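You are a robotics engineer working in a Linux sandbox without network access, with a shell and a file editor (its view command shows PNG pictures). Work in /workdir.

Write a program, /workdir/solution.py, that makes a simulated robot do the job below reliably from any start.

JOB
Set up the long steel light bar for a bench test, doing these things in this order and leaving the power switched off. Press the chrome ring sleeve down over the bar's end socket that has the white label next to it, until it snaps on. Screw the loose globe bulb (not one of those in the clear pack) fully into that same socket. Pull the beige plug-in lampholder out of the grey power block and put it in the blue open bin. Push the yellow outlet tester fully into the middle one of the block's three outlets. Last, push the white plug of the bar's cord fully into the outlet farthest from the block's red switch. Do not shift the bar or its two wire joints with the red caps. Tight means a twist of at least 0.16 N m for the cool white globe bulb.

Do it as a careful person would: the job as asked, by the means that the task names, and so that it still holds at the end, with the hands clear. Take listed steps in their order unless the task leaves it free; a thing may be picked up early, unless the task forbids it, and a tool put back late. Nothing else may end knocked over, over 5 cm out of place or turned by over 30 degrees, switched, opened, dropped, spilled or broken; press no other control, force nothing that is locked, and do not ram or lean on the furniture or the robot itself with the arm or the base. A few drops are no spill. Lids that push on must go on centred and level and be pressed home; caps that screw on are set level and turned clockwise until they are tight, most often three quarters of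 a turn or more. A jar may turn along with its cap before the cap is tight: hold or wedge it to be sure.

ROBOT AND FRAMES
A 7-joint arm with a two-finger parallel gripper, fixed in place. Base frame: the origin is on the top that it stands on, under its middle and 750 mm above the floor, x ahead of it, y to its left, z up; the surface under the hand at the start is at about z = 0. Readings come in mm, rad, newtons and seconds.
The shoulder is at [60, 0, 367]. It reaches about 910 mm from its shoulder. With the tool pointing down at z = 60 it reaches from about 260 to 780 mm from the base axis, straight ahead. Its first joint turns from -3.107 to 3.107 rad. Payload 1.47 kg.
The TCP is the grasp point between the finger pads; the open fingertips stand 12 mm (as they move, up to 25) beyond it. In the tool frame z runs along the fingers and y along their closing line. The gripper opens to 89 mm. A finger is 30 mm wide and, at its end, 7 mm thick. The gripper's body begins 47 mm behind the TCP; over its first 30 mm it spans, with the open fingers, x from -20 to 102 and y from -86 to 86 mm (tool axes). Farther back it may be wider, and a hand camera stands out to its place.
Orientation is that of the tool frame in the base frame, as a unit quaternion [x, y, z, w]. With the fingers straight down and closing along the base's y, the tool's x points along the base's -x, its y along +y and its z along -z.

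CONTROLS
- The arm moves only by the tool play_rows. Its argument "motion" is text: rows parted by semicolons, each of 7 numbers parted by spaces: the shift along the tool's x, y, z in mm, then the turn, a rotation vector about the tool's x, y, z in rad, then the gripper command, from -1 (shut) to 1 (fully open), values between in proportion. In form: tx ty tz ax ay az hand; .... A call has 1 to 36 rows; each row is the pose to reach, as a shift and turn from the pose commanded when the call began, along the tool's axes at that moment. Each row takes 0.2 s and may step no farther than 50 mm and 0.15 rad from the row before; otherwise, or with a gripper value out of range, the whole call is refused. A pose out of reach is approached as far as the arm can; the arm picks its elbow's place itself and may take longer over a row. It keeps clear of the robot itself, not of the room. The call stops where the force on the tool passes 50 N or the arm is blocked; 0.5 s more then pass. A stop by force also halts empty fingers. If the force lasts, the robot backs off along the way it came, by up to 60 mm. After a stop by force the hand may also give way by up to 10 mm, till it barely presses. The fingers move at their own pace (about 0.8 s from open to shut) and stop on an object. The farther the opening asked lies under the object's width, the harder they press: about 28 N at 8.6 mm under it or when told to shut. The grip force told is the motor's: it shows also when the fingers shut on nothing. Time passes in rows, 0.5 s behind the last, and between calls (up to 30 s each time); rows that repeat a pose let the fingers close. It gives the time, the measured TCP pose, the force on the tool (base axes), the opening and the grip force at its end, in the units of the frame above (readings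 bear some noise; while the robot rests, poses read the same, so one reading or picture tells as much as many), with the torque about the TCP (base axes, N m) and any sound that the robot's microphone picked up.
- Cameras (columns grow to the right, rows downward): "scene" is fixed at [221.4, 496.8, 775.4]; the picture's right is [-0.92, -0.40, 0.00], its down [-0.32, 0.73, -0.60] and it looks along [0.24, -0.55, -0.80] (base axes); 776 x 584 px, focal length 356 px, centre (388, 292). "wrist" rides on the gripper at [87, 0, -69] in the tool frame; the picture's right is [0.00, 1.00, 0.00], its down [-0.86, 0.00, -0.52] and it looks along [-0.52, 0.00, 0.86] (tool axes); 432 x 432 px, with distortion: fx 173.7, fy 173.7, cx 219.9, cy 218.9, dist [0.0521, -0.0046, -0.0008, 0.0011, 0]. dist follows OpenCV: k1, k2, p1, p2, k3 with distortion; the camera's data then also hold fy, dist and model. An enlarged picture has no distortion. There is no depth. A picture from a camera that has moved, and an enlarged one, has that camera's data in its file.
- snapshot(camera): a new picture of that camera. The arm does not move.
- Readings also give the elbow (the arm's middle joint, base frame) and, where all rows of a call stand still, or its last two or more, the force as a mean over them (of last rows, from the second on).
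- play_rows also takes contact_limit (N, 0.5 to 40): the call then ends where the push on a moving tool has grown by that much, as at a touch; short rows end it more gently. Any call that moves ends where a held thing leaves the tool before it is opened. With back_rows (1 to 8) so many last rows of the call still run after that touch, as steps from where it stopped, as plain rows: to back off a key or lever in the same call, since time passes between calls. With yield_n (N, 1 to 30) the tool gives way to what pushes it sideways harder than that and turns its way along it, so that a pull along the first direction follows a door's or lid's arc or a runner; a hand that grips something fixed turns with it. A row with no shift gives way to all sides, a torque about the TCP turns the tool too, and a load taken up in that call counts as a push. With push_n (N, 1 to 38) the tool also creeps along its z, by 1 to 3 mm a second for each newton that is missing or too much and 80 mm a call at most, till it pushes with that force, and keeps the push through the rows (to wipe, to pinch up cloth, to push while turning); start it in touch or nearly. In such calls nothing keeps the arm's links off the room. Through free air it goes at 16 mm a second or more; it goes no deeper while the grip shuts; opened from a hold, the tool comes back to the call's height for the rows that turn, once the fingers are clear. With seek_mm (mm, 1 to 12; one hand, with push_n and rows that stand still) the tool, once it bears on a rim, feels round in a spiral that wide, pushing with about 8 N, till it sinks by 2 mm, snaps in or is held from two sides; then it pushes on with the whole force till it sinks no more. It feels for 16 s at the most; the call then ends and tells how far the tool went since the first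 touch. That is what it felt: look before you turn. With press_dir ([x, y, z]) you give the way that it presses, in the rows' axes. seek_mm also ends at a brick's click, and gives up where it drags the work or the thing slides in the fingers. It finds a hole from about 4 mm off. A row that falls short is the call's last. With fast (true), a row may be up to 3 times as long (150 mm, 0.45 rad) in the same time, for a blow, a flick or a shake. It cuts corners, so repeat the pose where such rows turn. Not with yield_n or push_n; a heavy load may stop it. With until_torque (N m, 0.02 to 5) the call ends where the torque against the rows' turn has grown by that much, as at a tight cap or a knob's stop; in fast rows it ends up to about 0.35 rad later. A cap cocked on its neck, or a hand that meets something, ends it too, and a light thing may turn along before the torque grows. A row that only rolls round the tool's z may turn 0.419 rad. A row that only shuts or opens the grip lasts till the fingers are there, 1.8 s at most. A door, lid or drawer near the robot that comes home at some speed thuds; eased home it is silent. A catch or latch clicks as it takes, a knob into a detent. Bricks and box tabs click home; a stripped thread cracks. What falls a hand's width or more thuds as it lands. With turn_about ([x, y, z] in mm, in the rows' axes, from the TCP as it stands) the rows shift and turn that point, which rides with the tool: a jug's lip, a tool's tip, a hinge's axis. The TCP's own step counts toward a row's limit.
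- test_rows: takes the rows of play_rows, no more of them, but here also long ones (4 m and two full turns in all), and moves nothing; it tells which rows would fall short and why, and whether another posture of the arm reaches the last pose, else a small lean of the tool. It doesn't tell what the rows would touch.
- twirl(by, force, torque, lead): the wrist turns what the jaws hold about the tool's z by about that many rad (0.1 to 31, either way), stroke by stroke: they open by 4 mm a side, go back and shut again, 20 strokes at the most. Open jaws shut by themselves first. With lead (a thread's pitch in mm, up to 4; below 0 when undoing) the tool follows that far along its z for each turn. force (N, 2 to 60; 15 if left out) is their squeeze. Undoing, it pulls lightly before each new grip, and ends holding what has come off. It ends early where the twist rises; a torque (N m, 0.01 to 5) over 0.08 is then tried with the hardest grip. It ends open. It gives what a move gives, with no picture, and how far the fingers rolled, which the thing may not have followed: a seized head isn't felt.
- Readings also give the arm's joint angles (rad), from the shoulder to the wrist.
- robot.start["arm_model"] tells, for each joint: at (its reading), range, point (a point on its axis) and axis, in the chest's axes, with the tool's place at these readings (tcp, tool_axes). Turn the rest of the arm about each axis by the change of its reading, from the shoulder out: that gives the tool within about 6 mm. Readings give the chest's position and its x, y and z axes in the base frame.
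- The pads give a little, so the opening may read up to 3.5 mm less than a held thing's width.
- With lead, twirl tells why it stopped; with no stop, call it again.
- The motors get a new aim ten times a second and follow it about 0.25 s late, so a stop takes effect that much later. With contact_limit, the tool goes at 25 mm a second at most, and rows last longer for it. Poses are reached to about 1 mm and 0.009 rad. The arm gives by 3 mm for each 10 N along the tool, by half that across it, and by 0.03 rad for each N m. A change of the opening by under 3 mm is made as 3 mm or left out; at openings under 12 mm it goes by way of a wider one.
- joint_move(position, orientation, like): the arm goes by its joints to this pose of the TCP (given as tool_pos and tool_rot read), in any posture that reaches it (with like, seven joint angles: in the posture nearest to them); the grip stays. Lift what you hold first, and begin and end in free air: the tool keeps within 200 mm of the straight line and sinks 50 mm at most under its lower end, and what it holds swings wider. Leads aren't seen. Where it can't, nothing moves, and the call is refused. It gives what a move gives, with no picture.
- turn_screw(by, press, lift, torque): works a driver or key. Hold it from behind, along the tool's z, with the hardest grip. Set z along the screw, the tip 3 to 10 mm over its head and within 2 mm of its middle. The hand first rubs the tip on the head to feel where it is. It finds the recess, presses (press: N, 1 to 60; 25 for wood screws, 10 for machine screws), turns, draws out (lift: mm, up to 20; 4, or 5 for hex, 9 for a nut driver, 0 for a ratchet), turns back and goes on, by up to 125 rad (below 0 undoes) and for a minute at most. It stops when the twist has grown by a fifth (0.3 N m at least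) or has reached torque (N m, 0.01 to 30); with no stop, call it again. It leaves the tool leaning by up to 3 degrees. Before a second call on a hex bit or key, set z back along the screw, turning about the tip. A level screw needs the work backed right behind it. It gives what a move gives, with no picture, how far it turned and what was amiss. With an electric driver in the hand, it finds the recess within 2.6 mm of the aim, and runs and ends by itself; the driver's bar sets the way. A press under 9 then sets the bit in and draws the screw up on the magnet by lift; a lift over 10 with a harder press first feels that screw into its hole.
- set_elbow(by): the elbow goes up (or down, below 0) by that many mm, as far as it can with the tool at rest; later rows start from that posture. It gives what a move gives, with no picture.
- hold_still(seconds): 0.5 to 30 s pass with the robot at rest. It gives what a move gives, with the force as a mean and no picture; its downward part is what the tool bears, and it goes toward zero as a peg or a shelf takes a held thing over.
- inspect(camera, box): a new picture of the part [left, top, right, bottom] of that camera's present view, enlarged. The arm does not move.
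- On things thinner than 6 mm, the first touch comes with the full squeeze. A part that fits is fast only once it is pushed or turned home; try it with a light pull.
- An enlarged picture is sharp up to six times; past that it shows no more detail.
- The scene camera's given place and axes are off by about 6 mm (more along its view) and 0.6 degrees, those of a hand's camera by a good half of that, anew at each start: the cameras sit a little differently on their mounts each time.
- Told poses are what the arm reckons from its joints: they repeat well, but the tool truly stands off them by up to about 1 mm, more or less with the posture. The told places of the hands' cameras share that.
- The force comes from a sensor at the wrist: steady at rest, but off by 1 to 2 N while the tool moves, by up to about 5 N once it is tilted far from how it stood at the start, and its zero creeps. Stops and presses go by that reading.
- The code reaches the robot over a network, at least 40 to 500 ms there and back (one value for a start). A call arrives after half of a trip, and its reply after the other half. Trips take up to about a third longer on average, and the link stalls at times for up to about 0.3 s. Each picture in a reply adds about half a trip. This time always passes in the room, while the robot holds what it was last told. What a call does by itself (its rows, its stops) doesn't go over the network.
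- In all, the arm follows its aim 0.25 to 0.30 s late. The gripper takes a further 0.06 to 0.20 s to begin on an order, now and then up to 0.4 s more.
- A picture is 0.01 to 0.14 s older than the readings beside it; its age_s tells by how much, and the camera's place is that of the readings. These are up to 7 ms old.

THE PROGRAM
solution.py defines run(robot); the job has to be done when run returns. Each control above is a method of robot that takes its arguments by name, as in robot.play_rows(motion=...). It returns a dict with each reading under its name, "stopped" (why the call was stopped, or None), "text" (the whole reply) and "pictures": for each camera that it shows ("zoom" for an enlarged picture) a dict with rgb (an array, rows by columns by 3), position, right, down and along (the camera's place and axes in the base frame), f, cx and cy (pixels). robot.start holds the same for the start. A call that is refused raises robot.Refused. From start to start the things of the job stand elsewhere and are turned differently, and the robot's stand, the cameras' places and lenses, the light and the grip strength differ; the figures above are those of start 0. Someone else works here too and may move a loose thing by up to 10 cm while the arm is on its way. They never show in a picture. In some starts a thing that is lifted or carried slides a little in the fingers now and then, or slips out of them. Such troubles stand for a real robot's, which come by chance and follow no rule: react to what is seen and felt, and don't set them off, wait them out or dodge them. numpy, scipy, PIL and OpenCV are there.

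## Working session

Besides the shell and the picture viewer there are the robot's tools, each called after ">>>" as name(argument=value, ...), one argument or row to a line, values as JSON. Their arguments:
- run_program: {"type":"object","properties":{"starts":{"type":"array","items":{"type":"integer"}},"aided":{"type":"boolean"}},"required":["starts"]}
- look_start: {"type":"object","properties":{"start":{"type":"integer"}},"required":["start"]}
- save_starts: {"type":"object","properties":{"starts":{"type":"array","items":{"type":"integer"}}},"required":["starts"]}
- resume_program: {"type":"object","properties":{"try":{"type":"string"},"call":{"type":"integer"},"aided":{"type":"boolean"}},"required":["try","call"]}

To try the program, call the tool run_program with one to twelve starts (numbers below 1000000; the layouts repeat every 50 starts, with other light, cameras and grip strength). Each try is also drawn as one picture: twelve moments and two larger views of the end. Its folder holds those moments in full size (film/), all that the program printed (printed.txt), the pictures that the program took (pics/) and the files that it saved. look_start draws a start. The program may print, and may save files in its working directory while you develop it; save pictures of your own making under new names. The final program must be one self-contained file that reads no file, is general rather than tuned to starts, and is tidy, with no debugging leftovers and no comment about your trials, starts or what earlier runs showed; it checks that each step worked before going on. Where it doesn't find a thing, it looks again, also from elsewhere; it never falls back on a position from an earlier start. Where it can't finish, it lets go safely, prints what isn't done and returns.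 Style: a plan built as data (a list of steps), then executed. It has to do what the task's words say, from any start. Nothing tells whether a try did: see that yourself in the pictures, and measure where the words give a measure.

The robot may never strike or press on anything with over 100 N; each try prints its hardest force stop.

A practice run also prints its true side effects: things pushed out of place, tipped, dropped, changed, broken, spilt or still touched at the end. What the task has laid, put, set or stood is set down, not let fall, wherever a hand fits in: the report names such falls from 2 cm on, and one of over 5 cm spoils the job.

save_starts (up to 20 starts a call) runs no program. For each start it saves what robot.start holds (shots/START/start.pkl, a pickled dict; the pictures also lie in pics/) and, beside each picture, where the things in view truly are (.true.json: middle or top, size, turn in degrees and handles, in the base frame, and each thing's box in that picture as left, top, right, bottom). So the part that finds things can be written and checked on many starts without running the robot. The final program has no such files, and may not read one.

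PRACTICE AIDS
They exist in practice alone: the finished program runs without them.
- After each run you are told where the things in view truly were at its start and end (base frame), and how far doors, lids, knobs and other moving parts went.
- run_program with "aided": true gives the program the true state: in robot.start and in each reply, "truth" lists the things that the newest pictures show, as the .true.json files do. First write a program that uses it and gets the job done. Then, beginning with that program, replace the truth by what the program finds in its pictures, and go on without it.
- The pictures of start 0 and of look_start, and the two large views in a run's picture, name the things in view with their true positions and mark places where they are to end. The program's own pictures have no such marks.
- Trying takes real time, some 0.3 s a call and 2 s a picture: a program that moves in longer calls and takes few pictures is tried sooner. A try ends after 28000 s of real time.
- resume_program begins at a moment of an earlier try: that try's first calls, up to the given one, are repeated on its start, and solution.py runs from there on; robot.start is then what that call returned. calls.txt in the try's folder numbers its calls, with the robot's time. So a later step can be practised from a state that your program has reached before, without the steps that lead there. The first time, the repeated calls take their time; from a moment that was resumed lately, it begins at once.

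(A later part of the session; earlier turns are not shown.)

```bash
cd /workdir && wc -l src/* && cat src/1_geometry* && cat src/2_arm*
```

```text
  126 src/1_geometry.py
  344 src/2_arm.py
  297 src/3_eye.py
  111 src/4_things.py
  308 src/5_bench.py
  457 src/6_job.py
 1643 total
"""Sets up a steel light bar for a bench test.

The hand camera finds every thing; the arm then works through the list of
steps in build_plan(). Lengths are in mm, forces in N and named angles in
degrees. All places are in the base frame unless a thing's own frame is named.
"""
import itertools
from collections import namedtuple
from functools import partial

import cv2
import numpy as np
from scipy import ndimage, optimize
from scipy.spatial.transform import Rotation

UP = np.array([0.0, 0.0, 1.0])
norm = np.linalg.norm


class Trouble(Exception):
    """Something did not go as it should; the step may be tried again."""


class OutOfReach(Trouble):
    """The arm has no way to a pose."""


class Moved(Trouble):
    """A thing is not where it was seen."""


class BadHold(Trouble):
    """A thing has to be laid down and taken anew."""


# ---------------------------------------------------------------- geometry

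def unit(v):
    v = np.asarray(v, float)
    return v / np.maximum(norm(v, axis=-1, keepdims=True), 1e-9)


def level(azimuth):
    """The level direction with this azimuth."""
    return np.array([np.cos(np.radians(azimuth)), np.sin(np.radians(azimuth)), 0.0])


def azimuth_of(v):
    return np.degrees(np.arctan2(v[1], v[0]))


def wrapped(angle):
    return (angle + 180) % 360 - 180


def turn(axis, angle):
    return cv2.Rodrigues(unit(axis) * np.radians(angle))[0]


def turn_vector(R):
    return Rotation.from_matrix(R).as_rotvec()


def axes_from(z, x):
    """The rotation with this z axis whose x axis lies nearest to x."""
    z = unit(z)
    x = unit(x - z * (z @ x))
    return np.column_stack([x, np.cross(z, x), z])


def pointing_down(azimuth, tilt=0.0):
    """Tool axes with the camera on the side of azimuth and the fingers tilted to that side."""
    return turn(UP, azimuth) @ turn([0, 1, 0], -tilt) @ np.diag([1.0, -1.0, -1.0])


def grid(*spans):
    return np.array(list(itertools.product(*spans)), float)


class Pose:
    """A position and a rotation. Calling it takes points from its frame to the outer one."""

    def __init__(self, p=(0, 0, 0), R=np.eye(3)):
        self.p, self.R = np.array(p, float), np.array(R, float)

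    def __call__(self, points):
        return np.asarray(points, float) @ self.R.T + self.p

    def __matmul__(self, other):
        return Pose(self(other.p), self.R @ other.R)

    def local(self, points):
        return (np.asarray(points, float) - self.p) @ self.R

    def inverse(self):
        return Pose(-self.p @ self.R, self.R.T)

    def moved(self, shift):
        return Pose(self.p + shift, self.R)

    def raised(self, height):
        return self.moved(height * UP)

    def backed(self, distance):
        return self.moved(-distance * self.R[:, 2])

    def angle_to(self, other):
        return np.degrees(norm(turn_vector(self.R.T @ other.R)))

    @property
    def yaw(self):
        return azimuth_of(self.R[:, 0])


def standing(x, y, z=0.0, yaw=0.0):
    return Pose([x, y, z], turn(UP, yaw))


def curve(start, points, end, step=50):
    """Poses from start to end by way of some points, turning evenly as they go."""
    corners = np.array([start.p, *points, end.p])
    marks = np.r_[0, np.cumsum(norm(np.diff(corners, axis=0), axis=1) + 1e-6)]
    whole = turn_vector(start.R.T @ end.R)
    return [Pose([np.interp(share * marks[-1], marks, values) for values in corners.T],
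                 start.R @ Rotation.from_rotvec(share * whole).as_matrix())
            for share in np.linspace(0, 1, int(max(marks[-1] / step, norm(whole) / 0.3)) + 2)[1:]]


# ---------------------------------------------------------------- the arm and the room

FULL_OPENING = 88.9
WRIST_LENGTH = 247.0        # from the TCP back to the wrist's bend
ELBOW_RANGE = 0.82, 3.06    # rad; it jams where stretched straight, and the arm meets itself where folded
HAND_POINTS = np.array(     # corners of the gripper's body and its camera, tool frame
    [(x, side * y, z) for side in (1, -1) for x, y, z in [
        (20, 30, -47), (-20, 30, -47), (38, 45, -80), (-38, 45, -80), (60, 21, -55),
        (100, 21, -61), (116, 21, -87), (90, 21, -110), (-65, 25, -110), (-65, 25, -150)]], float)


def tip_length(width):
    """How far the fingertips stand beyond the TCP at this opening."""
    return np.sqrt(55 ** 2 - (width / 2 - 9) ** 2) - 30


class Kinematics:
    """Joint angles to tool pose and back."""

    def __init__(self, start):
        model, chest = start["arm_model"], np.array(start["chest position"])
        self.rest = np.array(model["at"])
        self.low, self.high = np.array(model["range"]).T
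        self.low[3], self.high[3] = ELBOW_RANGE
        self.points, self.axes = np.array(model["point"]) + chest, unit(model["axis"])
        self.tool = Pose(np.array(model["tcp"]) + chest, np.array(model["tool_axes"]).T)
        self.shoulder = self.points[1]

    def forward(self, q):
        """The tool's pose, and a point and the direction of each joint's axis."""
        turns = Rotation.from_rotvec(self.axes * (q - self.rest)[:, None]).as_matrix()
        R, t = np.eye(3), np.zeros(3)
        points, axes = np.empty((2, 7, 3))
        for i in range(7):
            points[i], axes[i] = R @ self.points[i] + t, R @ self.axes[i]
            R = R @ turns[i]
            t = points[i] - R @ self.points[i]
        return Pose(t, R) @ self.tool, points, axes

    def solve(self, pose, q):
        """The posture near q that reaches the pose with the elbow up, or None."""
        for attempt in range(45):
            tool, points, axes = self.forward(q)
            miss = np.r_[(pose.p - tool.p) / 300, cv2.Rodrigues(pose.R @ tool.R.T)[0].ravel()]
            jacobian = np.vstack([np.cross(axes, tool.p - points).T / 300, axes.T])
            inverse = np.linalg.solve(jacobian @ jacobian.T + 1e-3 * np.eye(6), jacobian).T
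            step = inverse @ miss
            if attempt < 25:
                ease = np.clip(q, self.low + 0.3, self.high - 0.3) - q
                ease[2] -= 0.5 * q[2]
                step += 0.8 * (ease - inverse @ jacobian @ ease)
            size = np.abs(step).max()
            if size < 0.01 and np.abs(miss).max() < 0.002:
                return q
            q = np.clip(q + step * min(1, 0.5 / max(size, 1e-9)), self.low + 0.03, self.high - 0.03)
        return None

    def postures(self, pose):
        """The different postures that reach a pose."""
        wrist = pose.backed(WRIST_LENGTH).p - self.shoulder
        found = []
        if norm(wrist) > 780:
            return found
        for twist, bend in (0, 1.2), (1.3, 1.0), (-1.3, 1.0), (0, -0.6):
            seed = np.array([np.arctan2(wrist[1], wrist[0]), 0, 0, 2.1, twist, bend, 0])
            x = self.forward(seed)[0].R.T @ pose.R[:, 0]
            roll = np.arctan2(x[1], x[0])
            for seed[6] in [roll] if abs(roll) < 2.2 else [2.6, -2.6]:
                q = self.solve(pose, seed.copy())
                if q is not None and all(np.abs(q - other).max() > 0.3 for other in found):
                    found.append(q)
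        return found

    def strain(self, q):
        """Grows toward the joints' ends and with a swung-out elbow."""
        room = np.minimum(q - self.low, self.high - q)
        room[3] += 0.25
        return 12 * (np.maximum(0.5 - room, 0) ** 2).sum() + 0.5 * q[2] ** 2 + 0.25 * q[4] ** 2 + 0.1 * q[6] ** 2


class Room:
    """What the arm has to keep clear of, as named boxes with rounded edges."""

    def __init__(self):
        self.solids = {}
        self.put("table", Pose(), (-2000, -2000, -100), (2000, 2000, 0))

    def put(self, name, pose, low, high, rounding=0.0):
        self.solids[name] = pose, np.array(low, float), np.array(high, float), rounding

    def remove(self, name):
        self.solids.pop(name, None)

    def gap_to(self, name, points):
        pose, low, high, rounding = self.solids[name]
        local = pose.local(points)
        beyond = np.maximum(low - local, local - high)
        return norm(np.maximum(beyond, 0), axis=-1) + np.minimum(beyond.max(axis=-1), 0) - rounding

    def gaps(self, points, skip=()):
        """Each point's distance from the nearest solid."""
        return np.min([self.gap_to(name, points) for name in self.solids if name not in skip], axis=0)


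class Arm:
    """Plans and makes the moves, and keeps the newest readings."""

    def __init__(self, robot):
        self.robot, self.kin, self.room = robot, Kinematics(robot.start), Room()
        self.sounds, self.refused = "", []
        self.take(robot.start)
        self.aim = self.pose    # the pose last commanded
        self.opening = self.width if self.reply["finger_force"] < 5 else 0.0
        self.room.put("column", Pose(self.kin.shoulder), (0, 0, -400), (0, 0, 30), 70)
        self.room.put("stand", Pose(), (-145, -218, 0), (135, 218, 100))
        eye = np.array(robot.start["pictures"]["scene"]["position"])
        post = np.array([-105, np.sign(eye[1]) * 170, eye[2] + 40])
        self.room.put("post", Pose(post), (0, 0, -1000), (0, 0, 0), 30)
        self.room.put("boom", Pose(post, axes_from(eye - post, UP)), (0, 0, 0), (0, 0, norm(eye - post)), 45)

    def take(self, reply):
        self.reply = reply
        self.pose = Pose(reply["tool_pos"], Rotation.from_quat(reply["tool_rot"]).as_matrix())
        self.q, self.width = np.array(reply["joint angles"]), reply["gripper_width"]
        self.force, self.moment = np.array(reply["contact_force"]), np.array(reply["moment"])
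        self.sounds += "".join(line for line in reply["text"].splitlines() if line.startswith("heard"))
        return reply

    # Planning

    def hand_gap(self, pose, opening, skip=()):
        """The least distance between the hand and the room; fingertips may go near the table."""
        half, tip = opening / 2, tip_length(opening)
        fingers = [(x, side * (half + out), z) for x in (-15, 0, 15) for side in (1, -1)
                   for out, z in ((7, tip), (12, tip - 35), (28, -30), (42, -55))]
        gaps = self.room.gaps(pose(np.vstack([HAND_POINTS, fingers])), (*skip, "table"))
        wrist = self.room.gaps(pose([(0, 0, -z) for z in (120, 160, 200, WRIST_LENGTH)]), skip) - 46
        return min(gaps.min(), wrist.min(), pose(HAND_POINTS)[:, 2].min())

    def link_gap(self, q, skip=()):
        """The least distance between the forearm and the room."""
        points = self.kin.forward(q)[1]
        forearm = np.linspace(points[3], points[4], 7)
        return min(self.room.gaps(forearm[:4], (*skip, "column")).min(),
                   self.room.gaps(forearm[4:], skip).min()) - 55

    def rate(self, path, opening, skip=()):
        """The cost and the first posture of the best way to follow these poses in one go."""
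        best = np.inf, None
        gap = min(self.hand_gap(pose, opening, skip) for pose in path if pose is not self.pose)
        if gap < 3:
            return best
        for first in [self.q] if path[0] is self.pose else self.kin.postures(path[0]):
            if any(np.abs(first - q).max() < 0.15 for q in self.refused):
                continue
            q, worst, least = first, 0.0, gap
            for pose in path:
                before, q = q, self.kin.solve(pose, q)
                if q is None or np.abs(q - before).max() > 1.7:
                    break
                worst, least = max(worst, self.kin.strain(q)), min(least, self.link_gap(q, skip) + 3)
            else:
                cost = worst + max(0.0, 20 - least) / 10 + 0.02 * ((first - self.q) ** 2).sum()
                if least >= 3 and cost < best[0]:
                    best = cost, first
        return best

    def choose(self, options, opening, skip=(), good=0.5):
        """Picks among (penalty, paths, label); gives the label, its very first pose and the posture there.

        Every path of an option has to be within reach. A cost within `good` of
        the best that could still come ends the search.
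        """
        best = np.inf, None
        for penalty, paths, label in sorted(options, key=lambda option: option[0]):
            if penalty + good >= best[0]:
                break
            total, postures = penalty, []
            for path in paths:
                cost, q = self.rate(path, opening, skip)
                total += cost / len(paths)
                postures.append(q)
                if total >= best[0]:
                    break
            else:
                best = total, label, paths[0][0], postures[0]
        if best[1] is None:
            raise OutOfReach("there is no way to reach it")
        return best[1:]

    def leant(self, tips, R, axis=None):
        """The tool with its fingertips at a point, leant about an axis as far as the arm's reach calls for."""
        axis = np.cross(UP, tips - self.kin.shoulder) if axis is None else axis
        for lean in sorted(range(-60, 61, 3), key=abs):
            tool = Pose(tips, turn(axis, lean) @ R).backed(tip_length(18)).raised(15 * abs(level(lean)[1]))
            if 290 < norm(tool.backed(WRIST_LENGTH).p - self.kin.shoulder) < 695:
                break
        return tool

    def travel_gap(self, q):
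        tool = self.kin.forward(q)[0]
        load = self.room.gaps(tool([(0, 0, 30)]))[0] - 35
        return min(self.hand_gap(tool, self.width), self.link_gap(q), load)

    def is_free(self, stops):
        """Whether the joints can go straight from each of these postures to the next."""
        way = np.vstack([np.linspace(a, b, int(np.abs(b - a).max() / 0.1) + 3)[1:] for a, b in zip(stops, stops[1:])])
        ends = [(q, self.travel_gap(q) - 4) for q in (stops[0], stops[-1])]
        return all(self.travel_gap(q) >= min(25, *(gap + 15 * np.abs(q - end).max() for end, gap in ends))
                   for q in way[:-1])

    def detours(self, a, b):
        """Lists of postures by which the arm might go from a to b, the plainest first."""
        def shifted(q, height, inward=0):
            tool = self.kin.forward(q)[0]
            found = self.kin.solve(tool.moved(height * UP - inward * level(azimuth_of(tool.p))), q)
            return q - (0, height / 400, 0, 0, 0, 0, 0) if found is None else found

        def tucked(q):
            return np.array([q[0], -0.45, 0, 2.6, 0, 1.0, q[6]])

        middle = (a + b) / 2
        yield []
        for height in 50, 110, 180:
            yield [shifted(middle, height)]
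            yield [shifted(a, height), shifted(b, height)]
        yield [shifted(a, -70, 130)]
        yield [tucked(middle)]
        yield [shifted(a, 110), tucked(middle), shifted(b, 110)]
        yield [shifted(a, 110), tucked(a), tucked(b), shifted(b, 110)]
        for height in 60, 120:
            above = shifted(a, height), shifted(b, height)
            for scatter in np.random.default_rng(height).normal(0, 0.4, (50, 7)):
                between = np.clip((middle + tucked(middle)) / 2 + scatter, self.kin.low + 0.1, self.kin.high - 0.1)
                yield [above[0], between, above[1]]

    def route(self, goal):
        """Postures that lead to the goal through free air."""
        for between in self.detours(self.q, goal):
            stops = [self.q, *between, goal]
            if self.is_free(stops):
                return stops
        raise OutOfReach("there is no free way for the arm")

    # Moving

    def approach(self, options, opening, skip=()):
        """Travels to the beginning of the best option that there is a way to, and gives its label."""
        for _ in range(5):
            label, pose, posture = self.choose(options, opening, skip)
            try:
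                self.travel(pose, posture)
                return label
            except OutOfReach:
                self.refused.append(posture)
        raise OutOfReach("there is no free way for the arm")

    def travel(self, pose, goal):
        """Goes through free air to a pose, in the given posture."""
        stops = self.route(goal)
        postures = [q for a, b in zip(stops, stops[1:])
                    for q in np.linspace(a, b, int(np.abs(b - a)[:6].max() / 0.6) + 2)[1:]]
        for q in postures:
            tool = pose if q is postures[-1] else self.kin.forward(q)[0]
            quaternion = Rotation.from_matrix(tool.R).as_quat()
            try:
                self.take(self.robot.joint_move(position=tool.p.tolist(), orientation=quaternion.tolist(),
                                                like=q.tolist()))
                self.aim = self.pose if self.reply["stopped"] else tool
            except self.robot.Refused as refusal:
                way = [self.pose, *curve(self.pose, [], tool)]
                if self.rate(way, self.width)[1] is None:
                    raise OutOfReach(f"a move was refused: {refusal}") from None
                self.line(tool, stride=25)
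            if self.reply["stopped"]:
                raise Trouble(f"a move was stopped: {self.reply['stopped']}")

    def play(self, rows, **options):
        """Plays rows of a shift and a turn along the tool's axes; tells whether they were stopped."""
        hand = np.clip(2 * self.opening / FULL_OPENING - 1, -1, 1)
        motion = "; ".join(" ".join(f"{value:.5f}" for value in (*row, hand)) for row in rows)
        reply = self.take(self.robot.play_rows(motion=motion, **options))
        end = self.aim @ Pose(rows[-1][:3], Rotation.from_rotvec(rows[-1][3:]).as_matrix())
        short = "out of reach" in reply["text"]
        self.aim = self.pose if reply["stopped"] or short or "push_n" in options else end
        if short and not reply["stopped"] and norm(self.pose.p - end.p) > 3:
            raise Trouble("the arm fell short of a pose")
        return bool(reply["stopped"])

    def line(self, pose, stride=40.0, touch=None):
        """Goes straight to a pose. With touch, a push of that size ends it; tells whether one did."""
        options = {"contact_limit": touch} if touch else {}
        while True:
            end = np.r_[self.aim.local(pose.p), turn_vector(self.aim.R.T @ pose.R)]
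            if norm(end[:3]) < 0.2 and norm(end[3:]) < 0.003:
                return False
            count = int(max(norm(end[:3]) / stride, norm(end[3:]) / min(0.13, stride / 150))) + 1
            stopped = self.play(np.linspace(np.zeros(6), end, count + 1)[1:37], **options)
            if stopped or count <= 36:
                return stopped

    def settle(self, pose):
        """In free air, takes out what is left between the tool and a pose close by."""
        self.line(pose, stride=10)
        for _ in range(3):
            if norm(self.pose.p - pose.p) > 1.2 or self.pose.angle_to(pose) > 0.8:
                self.aim = self.pose
                self.line(pose, stride=10)

    def grip(self, opening):
        """Sets the opening (0 shuts the fingers on what lies between them) and gives the width."""
        self.opening = opening
        self.play(np.zeros((2, 6)))
        return self.width

    def nudge(self, shift, **options):
        """One row that shifts the tool's aim; tells whether it was stopped."""
        return self.play([np.r_[shift @ self.aim.R, 0, 0, 0]], **options)

    def press(self, most):
        """Pushes straight down, ever harder, till the force is `most`.

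        The arm bends aside under the load, so its aim is led the other way.
        """
        place, idle = self.pose.p.copy(), self.force[2]
        for _ in range(60):
            load, bend = self.force[2] - idle, self.aim.p - self.pose.p
            step = np.clip((most - load) / 4, 1.0, 1.5)
            aside = 0.8 * (place - self.pose.p) + step * bend / max(-bend[2], 3)
            if load >= most or self.nudge(np.r_[np.clip(aside[:2], -2, 2), -step]):
                return

    def add_load(self, share):
        """Changes the present push by a share of itself."""
        self.nudge(share * (self.aim.p - self.pose.p))

    def listen(self):
        self.sounds = ""

    def heard(self, sound):
        """Whether this sound has come since the last listen()."""
        return sound in self.sounds
```

```bash
cd /workdir && cat src/3_eye* src/4_things*
```

```text
# ---------------------------------------------------------------- outlines
# A part of an outline takes camera places (n, 3) in the thing's frame and gives
# edge points (n, m, 3), the edges' directions there and which of them count.

def drawn(points, directions):
    def part(eyes):
        shape = (len(eyes), len(points), 3)
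        return np.broadcast_to(points, shape), np.broadcast_to(directions, shape), np.ones(shape[:2], bool)
    return part


def segment(a, b, count):
    points = np.linspace(a, b, 2 * count + 1)[1::2]
    return drawn(points, np.tile(unit(np.subtract(b, a)), (count, 1)))


def ring(centre, radius, count):
    outward = np.array([level(angle) for angle in np.arange(count) * 360 / count])
    return drawn(centre + radius * outward, np.cross(UP, outward))


def rectangle(centre, half_x, half_y, count, corner=0.0):
    """The four sides of a level rectangle, short of its rounded corners."""
    x, y = half_x - corner, half_y - corner
    return [segment(np.add(centre, a), np.add(centre, b), count) for side in (1, -1) for a, b in (
        ((side * half_x, -y, 0), (side * half_x, y, 0)), ((-x, side * half_y, 0), (x, side * half_y, 0)))]


def ball(radius, count):
    angles = (np.arange(count) * 2 * np.pi / count)[:, None]

    def part(eyes):
        distance = np.maximum(norm(eyes, axis=1), 1.1 * radius)[:, None, None]
        toward = eyes[:, None] / distance
        u = unit(np.cross(toward, [0.1, 1, 0]))
        outward = u * np.cos(angles) + np.cross(toward, u) * np.sin(angles)
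        near = radius / distance
        points = radius * (near * toward + np.sqrt(1 - near ** 2) * outward)
        return points, np.cross(toward, outward), np.ones(points.shape[:2], bool)
    return part


def brick(low, high, rounding, spacing):
    """The silhouette of a box with rounded edges; a rod is a box that is all rounding."""
    low, high = np.add(low, rounding), np.subtract(high, rounding)
    points, directions, faces = [], [], []
    for axis in np.nonzero(high - low > 1)[0]:
        others = np.eye(3)[[axis - 1, axis - 2]]
        for signs in grid((1, -1), (1, -1)):
            normals = others * signs[:, None]
            count = max(1, round((high - low)[axis] / spacing))
            for place in np.linspace(low[axis], high[axis], 2 * count + 1)[1::2]:
                point = np.where(normals.sum(axis=0) > 0, high, low)
                point[axis] = place
                points.append(point), directions.append(np.eye(3)[axis]), faces.append(normals)
    points, directions, faces = np.array(points), np.array(directions), np.array(faces)

    def part(eyes):
        sight = eyes[:, None] - points
        outward = unit(np.cross(sight, directions))
        outward *= np.sign((outward * faces.sum(axis=1)).sum(axis=2, keepdims=True))
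        grazed = (sight * faces[:, 0]).sum(axis=2) * (sight * faces[:, 1]).sum(axis=2) < 0
        return points + rounding * outward, np.broadcast_to(directions, sight.shape), grazed
    return part


class Outline:
    """The edges that a thing shows. `core` is a box inside it that hides what lies behind."""

    def __init__(self, parts, size, core=None, tinted=False):
        self.parts, self.size, self.core, self.tinted = parts, size, core, tinted

    def seen_from(self, eyes):
        points, directions, shown = (np.concatenate(arrays, axis=1)
                                     for arrays in zip(*(part(eyes) for part in self.parts)))
        if self.core is not None:
            sight = eyes[:, None] - points + 1e-6
            a, b = ((np.array(corner) - points) / sight for corner in self.core)
            shown = shown & (np.maximum(np.minimum(a, b).max(axis=2), 0) > np.maximum(a, b).min(axis=2))
        return points, directions, shown


# ---------------------------------------------------------------- pictures

class View:
    """A picture with its camera; `mount` corrects the camera's told place on the tool."""

    def __init__(self, picture, tool, width, mount):
        self.rgb, self.tool, self.width = picture["rgb"], tool, width
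        axes = np.column_stack([picture["right"], picture["down"], picture["along"]])
        self.told = tool.inverse() @ Pose(picture["position"], axes)
        self.focal = np.array([picture["f"], picture.get("fy", picture["f"])])
        self.centre = np.array([picture["cx"], picture["cy"]]) - 0.5
        self.distortion = np.array(picture.get("dist", np.zeros(5)), float)
        self.set_mount(mount)
        self.clear = self.clear_of_hand()
        self.fields = {}

    def set_mount(self, mount):
        self.camera = self.tool @ mount @ self.told

    def project(self, points):
        """Pixel places of points; those behind the camera land far outside."""
        local = self.camera.local(points)
        depth = np.maximum(local[..., 2], 1e-3)
        x, y = np.clip(local[..., 0] / depth, -2, 2), np.clip(local[..., 1] / depth, -2, 2)
        k1, k2, p1, p2, _ = self.distortion
        r = x * x + y * y
        gain = 1 + k1 * r + k2 * r * r
        return self.centre + self.focal * np.stack([x * gain + 2 * p1 * x * y + p2 * (r + 2 * x * x),
                                                    y * gain + 2 * p2 * x * y + p1 * (r + 2 * y * y)], axis=-1)

    def clear_of_hand(self):
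        """1 where the picture shows the room, 0 where the gripper is in the way."""
        clear = np.ones(self.rgb.shape[:2], np.float32)
        half, tip = self.width / 2, tip_length(self.width)
        pieces = [grid((-30, 28), (-62, 62), (-70, -46))]
        for side in 1, -1:
            pieces.append(grid((-16, 16), side * (half + np.array([-1, 13])), (tip + 1.5, tip - 40)))
            pieces.append(np.vstack([grid((-17, 17), side * (half + np.array([2, 26])), (tip - 32, tip - 55)),
                                     grid((-17, 17), side * np.array([20, half + 45]), (-60,))]))
        for piece in pieces:
            cv2.fillConvexPoly(clear, cv2.convexHull(self.project(self.tool(piece)).astype(np.int32)), 0)
        return clear

    def logs(self, blur):
        return cv2.GaussianBlur(np.log(self.rgb.astype(np.float32) + 14), (0, 0), blur)

    def edges(self, tinted, spread):
        """How clearly an edge runs through each pixel, as a vector at twice the edge's angle."""
        if (tinted, spread) not in self.fields:
            if spread:
                field = cv2.GaussianBlur(self.edges(tinted, 0), (0, 0), spread) * np.hypot(1, spread / 1.5)
                field[..., 2] = self.clear
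            else:
                blur = 0.8 if self.distortion.any() else 1.3
                logs = self.logs(blur)
                if tinted:
                    logs = logs - 0.85 * logs.mean(axis=2, keepdims=True)
                dy, dx = np.gradient(logs, axis=(0, 1))
                xx, yy, xy = (dx * dx).sum(axis=2), (dy * dy).sum(axis=2), (dx * dy).sum(axis=2)
                scale = cv2.dilate(xx + yy, np.ones((5, 5))) + 5 * np.median(xx + yy) + 1e-6
                field = np.dstack([(yy - xx) / scale, -2 * xy / scale, np.ones_like(xx)]) * self.clear[..., None]
            self.fields[tinted, spread] = field.astype(np.float32)
        return self.fields[tinted, spread]

    def agreement(self, outline, places, rotations, slack):
        """For each trial pose: the edge strength along the outline, its length in view and in all."""
        eyes = np.einsum("nji,nj->ni", rotations, self.camera.p - places)
        points, directions, shown = outline.seen_from(eyes)
        turned = rotations.transpose(0, 2, 1)
        points = points @ turned + places[:, None]
        pixels = self.project(points)
        dx, dy = np.moveaxis(unit(self.project(points + 0.1 * directions @ turned) - pixels), 2, 0)
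        spread = slack * self.focal[0] / np.median(norm(eyes, axis=1))
        field = self.edges(outline.tinted, 0 if spread < 0.6 else 2 ** (round(2 * np.log2(spread)) / 2))
        field = cv2.remap(field, pixels.astype(np.float32), None, cv2.INTER_LINEAR)
        weight = shown * field[..., 2]
        strength = field[..., 0] * (dx * dx - dy * dy) + field[..., 1] * 2 * dx * dy
        return (strength * weight).sum(axis=1), weight.sum(axis=1), shown.sum(axis=1)

    def from_above(self, image, centre, span, pitch):
        """An image of this view laid out on a level square round centre, and each cell's place."""
        steps = np.arange(-span, span + pitch, pitch)
        places = centre + np.dstack(np.meshgrid(steps, steps, [0.0], indexing="ij"))
        return cv2.remap(image, self.project(places).astype(np.float32), None, cv2.INTER_LINEAR), places

    def coloured(self, colour):
        """1 where the picture has a colour."""
        logs = self.logs(0.7)
        tints = np.dstack([logs[..., 0] - logs[..., 1], logs[..., 1] - logs[..., 2]])
        tints -= np.clip(np.median(tints, axis=(0, 1)), -0.1, 0.1)
        return np.all((tints > colour.low) & (tints < colour.high), axis=2) * self.clear

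    def shows(self, colour, points):
        """Whether most of these points have a colour."""
        near = cv2.dilate(self.coloured(colour), np.ones((3, 3)))
        return cv2.remap(near, self.project(points[None]).astype(np.float32), None, cv2.INTER_LINEAR).mean() > 0.6

    def patches(self, colour, centre, span):
        """The middles of the patches of a colour at centre's height, largest first."""
        pitch = span / 200
        cells, places = self.from_above(self.coloured(colour), centre, span, pitch)
        labels, count = ndimage.label(ndimage.binary_dilation(cells > 0.5, iterations=int(colour.gap / pitch) + 1))
        labels[cells <= 0.5] = 0
        areas = np.bincount(labels.ravel(), minlength=count + 1)[1:] * pitch ** 2
        return [places[labels == i + 1].mean(axis=0) for i in np.argsort(-areas) if colour.least < areas[i] < colour.most]


Match = namedtuple("Match", "pose score")


def scores_of(outline, views, places, rotations, slack):
    scores = []
    for first in range(0, len(places), 2000):
        batch = slice(first, first + 2000)
        strength, seen, whole = np.sum([view.agreement(outline, places[batch], rotations[batch], slack)
                                        for view in views], axis=0)
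        scores.append(strength / np.maximum(seen, 0.6 * whole / len(views) + 1e-6))
    return np.concatenate(scores)


def fit(outline, views, guess, reach, step, finest=0.1, axes=np.eye(3), keep=4, pivot=np.zeros(3)):
    """The poses near a guess at which an outline lies best on the pictures' edges, best first.

    reach gives how far to search along and about the three axes, which meet in the thing's
    point `pivot`. The search starts with trials `step` apart and narrows down on the `keep` best.
    """
    scale = np.repeat([1, np.radians(1) * outline.size], 3)
    reach = np.array(reach, float) * scale
    free = reach > 0
    trials = grid(*(np.arange(-np.ceil(r / step), np.ceil(r / step) + 1) * step for r in reach))
    around = grid(*((-1, 0, 1) if f else (0,) for f in free))

    def rated(trials):
        rotations = Rotation.from_rotvec(trials[:, 3:] @ axes.T / outline.size).as_matrix() @ guess.R
        places = guess(pivot) + trials[:, :3] @ axes.T - rotations @ pivot
        return scores_of(outline, views, places, rotations, max(0.55 * step, 0.2)), places, rotations

    scores, leaders = rated(trials)[0], []
    while len(leaders) < keep and scores.max() > -np.inf:
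        leaders.append(trials[scores.argmax()])
        scores[np.abs(trials - leaders[-1]).max(axis=1) < 2.5 * step] = -np.inf
    leaders = np.array(leaders)
    while step > finest:
        step /= 2
        for _ in range(6):
            trials = leaders[:, None] + step * around
            best = rated(trials.reshape(-1, 6))[0].reshape(len(leaders), -1).argmax(axis=1)
            leaders = trials[np.arange(len(leaders)), best]
            if not around[best].any():
                break
    scores, places, rotations = rated(leaders)
    return [Match(Pose(places[i], rotations[i]), scores[i]) for i in np.argsort(-scores)]


def best_of(matches):
    return max(matches, key=lambda match: match.score, default=Match(None, 0.0))


class Eye:
    """The hand camera."""

    def __init__(self, arm):
        self.arm, self.mount = arm, Pose()
        self.lens = self.view_of(arm.robot.start, "wrist")

    def view_of(self, reply, name):
        return View(reply["pictures"][name], self.arm.pose, self.arm.width, self.mount)

    def wide(self):
        return self.view_of(self.arm.robot.snapshot(camera="wrist"), "wrist")

    def zoom(self, point, radius):
        """An enlarged picture of what lies within radius of a point."""
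        self.lens.tool = self.arm.pose
        self.lens.set_mount(self.mount)
        size = self.lens.rgb.shape[0]
        middle = self.lens.project(point)
        half = np.clip(self.lens.focal[0] * radius / max(self.lens.camera.local(point)[2], 1), 36, size / 2)
        u, v = np.clip(middle, half, size - half)
        box = [int(u - half), int(v - half), int(u + half), int(v + half)]
        return self.view_of(self.arm.robot.inspect(camera="wrist", box=box), "zoom")

    def pose_to_see(self, point, distance, azimuth, slant=0.0):
        """The tool pose from which the camera looks at a point, slanted from azimuth's side."""
        told = self.lens.told
        inward = np.degrees(np.arctan2(-told.R[0, 2], told.R[2, 2]))
        R = pointing_down(azimuth, inward - slant)
        return Pose(point - R @ told([0, 0, distance]), R)


def calibrate(outline, views, poses, height):
    """The camera's mount, and the place of a flat thing at this height, that make all views agree.

    poses tells where the thing seems to be in each view.
    """
    marks = outline.seen_from(1000 * UP[None])[0][0]
    seen = [view.project(pose(marks)) for view, pose in zip(views, poses)]
    pivot = Pose(views[0].told.p)

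    def unpack(x):
        mount = pivot @ Pose(x[:3], Rotation.from_rotvec(x[3:6], degrees=True).as_matrix()) @ pivot.inverse()
        return mount, standing(*x[6:])

    def misses(x):
        mount, pose = unpack(x)
        out = [x[:3] / 4, x[3:6] / 0.5, [(x[8] - height) / 0.5]]
        for view, pixels in zip(views, seen):
            view.set_mount(mount)
            millimetres = norm(view.camera.p - pose.p) / view.focal[0]
            out.append((view.project(pose(marks)) - pixels).ravel() * millimetres / np.sqrt(len(marks)) / 0.15)
        return np.concatenate(out)

    return unpack(optimize.least_squares(misses, np.r_[np.zeros(6), poses[0].p, poses[0].yaw]).x)


# ---------------------------------------------------------------- the things
# Block: origin on the middle outlet's face, y away from the red switch, earth holes toward -x.
# Bar: origin in the rim of the labelled socket, y along the bar, the label toward -x.
# Tester and plug: x along the prongs, which lie side by side along y; the earth pin is toward z.
# Sleeve and lampholder: origin in the upper rim. Bulb: in the globe's middle. Bin: in its rim.

BLOCK_TOP = 40.0
OUTLET_PITCH = 50.0
SWITCH = np.array([0.0, -147.0, 0.0])
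RIM_HEIGHT = 41.5

# Bounds of log(red / green) and log(green / blue), of a patch's area, and the gap that it bridges.
Colour = namedtuple("Colour", "low high least most gap")
RED = Colour((0.45, -0.3), (3, 0.4), 100, 1500, 0)
YELLOW = Colour((0.02, 0.3), (0.55, 3), 150, 5000, 6)
BLUE = Colour((-3, -3), (-0.05, -0.2), 4000, 50000, 4)
BRASS = Colour((0.0, 0.13), (0.4, 3), 3, 300, 7)

# rests: the ways it can lie on the table; radius: its size; least: the score that proves it is there;
# bulk: the corners and rounding of a box that holds it; marks: points of it that have its colour.
Thing = namedtuple("Thing", "name outline rests colour radius least bulk marks", defaults=[np.zeros((1, 3))])


def outlet(y):
    return [*rectangle((0, y, 0), 18, 18, 4, corner=6), ring((-11.5, y, 0), 2.4, 8),
            *(part for side in (1, -1) for part in rectangle((0, y + side * 6.35, 0), 3.75, 1.1, 2))]


def blades(root, z):
    return [brick((root, y - 0.75, z - 3.2), (root + 16, y + 0.75, z + 3.2), 0.3, 3) for y in (-6.35, 6.35)]


def lying(roll, height):
    return Pose(height * UP, turn([1, 0, 0], roll))


OUTLETS = Outline([*outlet(0), *outlet(OUTLET_PITCH)], 50)
BLOCK_FROM_SWITCH = Outline([*rectangle(-SWITCH, 18, 18, 3, corner=5),
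                             *rectangle(-SWITCH + (0, OUTLET_PITCH, 0), 18, 18, 3, corner=5),
                             *rectangle(-SWITCH + (0, -85, 0), 31, 164, 8, corner=4)], 200)
SOCKET = Outline([ring((0, 0, 0), 17.3, 20), ring((0, 0, 0), 14.5, 32)], 17)
BAR = Outline([ring((0, 0, 0), 14.5, 14), ring((0, 145, 0), 15, 8),
               *rectangle((-28.3, 39.5, 2 - RIM_HEIGHT), 14.2, 25, 6),
               segment((-50, -23.5, 2 - RIM_HEIGHT), (50, -23.5, 2 - RIM_HEIGHT), 6),
               *(segment((x, -23, -30), (x, 130, -30), 6) for x in (-53, 53))], 90)

SLEEVE = Thing("sleeve", Outline([ring((0, 0, 0), 24.2, 40), ring((0, 0, -21), 24, 14)], 25),
               [Pose(22 * UP)], None, 30, 0.3, ((-24, -24, -22), (24, 24, 0), 0))
BULB = Thing("bulb", Outline([ball(38, 48)], 38), [Pose(61.5 * UP)], None, 45, 0.3, ((0, 0, -30), (0, 0, 0), 38))
LAMPHOLDER = Thing("lampholder", Outline([ring((0, 0, 0), 17.3, 24), ring((0, 0, 0), 14, 24)], 17),
                   [Pose(81 * UP)], None, 25, 0.25, ((-18, -18, -57), (18, 18, 0), 0))
BIN = Thing("bin", Outline([brick((-52, -80, -75), (52, 80, 0), 3, 12)], 90, tinted=True),
            [Pose(75 * UP)], BLUE, 110, 0.25, ((-53, -83, -75), (53, 83, 0), 0))

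LABEL_UP, LABEL_DOWN = lying(0, 13.5), lying(180, 13.5)
ON_ONE_SIDE, ON_OTHER_SIDE = lying(90, 15.5), lying(-90, 15.5)
ON_ITS_END = Pose(36 * UP, turn([0, 1, 0], -90))
TESTER = Thing("tester", Outline(
    [brick((-33, -15.5, -13.5), (17.5, 15.5, 13.5), 2.5, 3), *rectangle((-7.6, 0, 13.5), 18.1, 13, 6),
     *blades(17.5, -2.5), brick((15.5, -2.05, 6.95), (36, 2.05, 11.05), 2.05, 2)],
    30, core=((-32, -14.5, -12.5), (16.5, 14.5, 12.5)), tinted=True),
    [LABEL_UP, LABEL_DOWN, ON_ITS_END, ON_ONE_SIDE, ON_OTHER_SIDE],
    YELLOW, 45, 0.3, ((-36, -16, -14), (36, 16, 14), 0))
PLUG = Thing("plug", Outline(
    [*blades(9, 0), brick((-9.5, -11.7, -7.5), (7, 11.7, 7.5), 2, 3), brick((6.3, -13.7, -8), (9, 13.7, 8), 1, 4),
     brick((-25, -7.5, -5), (-11, 7.5, 5), 2, 4)], 22, core=((-9, -10.5, -6.5), (8.5, 10.5, 6.5))),
    [lying(0, 8)], BRASS, 35, 0.25, ((-25, -14, -8), (25, 14, 8), 0), grid(range(12, 24, 2), (-6.35, 6.35), [0]))
CORD = Outline([brick((-3, -25, -1), (3, 25, 5), 2.6, 3)], 25)


def search(thing, views, centre, span, allowed):
    """The matches of a thing that rests on the table within span of centre: one for each place, best first."""
    pixel = norm(views[0].camera.p - centre) / views[0].focal[0]
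    step = np.clip(2 * pixel, thing.radius / 12, thing.radius / 7)
    matches = []
    for rest in thing.rests:
        middle = Pose(np.r_[centre[:2], rest.p[2]], rest.R)
        if thing.colour is None:
            matches += fit(thing.outline, views, middle, (span, span, 0, 0, 0, 0), step, step / 12, keep=8)
            continue
        seeds = [seed for view in views for seed in view.patches(thing.colour, middle.p, span + thing.radius)]
        near, pivot = 0.35 * thing.radius, thing.marks.mean(axis=0)
        for seed in list(filter(allowed, seeds))[:6]:
            guess = Pose(seed - rest.R @ pivot, rest.R)
            for match in fit(thing.outline, views, guess, (near, near, 0, 0, 0, 180), step, step / 12, pivot=pivot):
                if not pivot.any() or views[0].shows(thing.colour, match.pose(thing.marks)):
                    matches.append(match)
    matches = sorted((match for match in matches if allowed(match.pose.p)), key=lambda match: -match.score)
    return [match for i, match in enumerate(matches)
            if all(norm(match.pose.p - better.pose.p) > thing.radius for better in matches[:i])]


def search_block(views):
    """The block, sought round every red patch that could be its switch."""
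    matches = [match for view in views for seed in view.patches(RED, np.r_[view.camera.p[:2], BLOCK_TOP], 450)
               for match in fit(BLOCK_FROM_SWITCH, [view], Pose(seed), (10, 10, 0, 0, 0, 180), 6, 0.5, keep=2)]
    best = best_of(matches)
    return Match(best.pose and best.pose @ Pose(-SWITCH), best.score)


def search_bar(views, allowed):
    """The bar's labelled end, sought round everything that looks like a socket."""
    matches = []
    for view in views:
        below = Pose(np.r_[view.camera.p[:2], RIM_HEIGHT])
        for socket in fit(SOCKET, [view], below, (340, 340, 0, 0, 0, 0), 5, 1, keep=10):
            if allowed(socket.pose.p):
                matches += fit(BAR, [view], socket.pose, (3, 3, 0, 0, 0, 180), 4, 0.5, keep=2)
    return best_of(matches)
```

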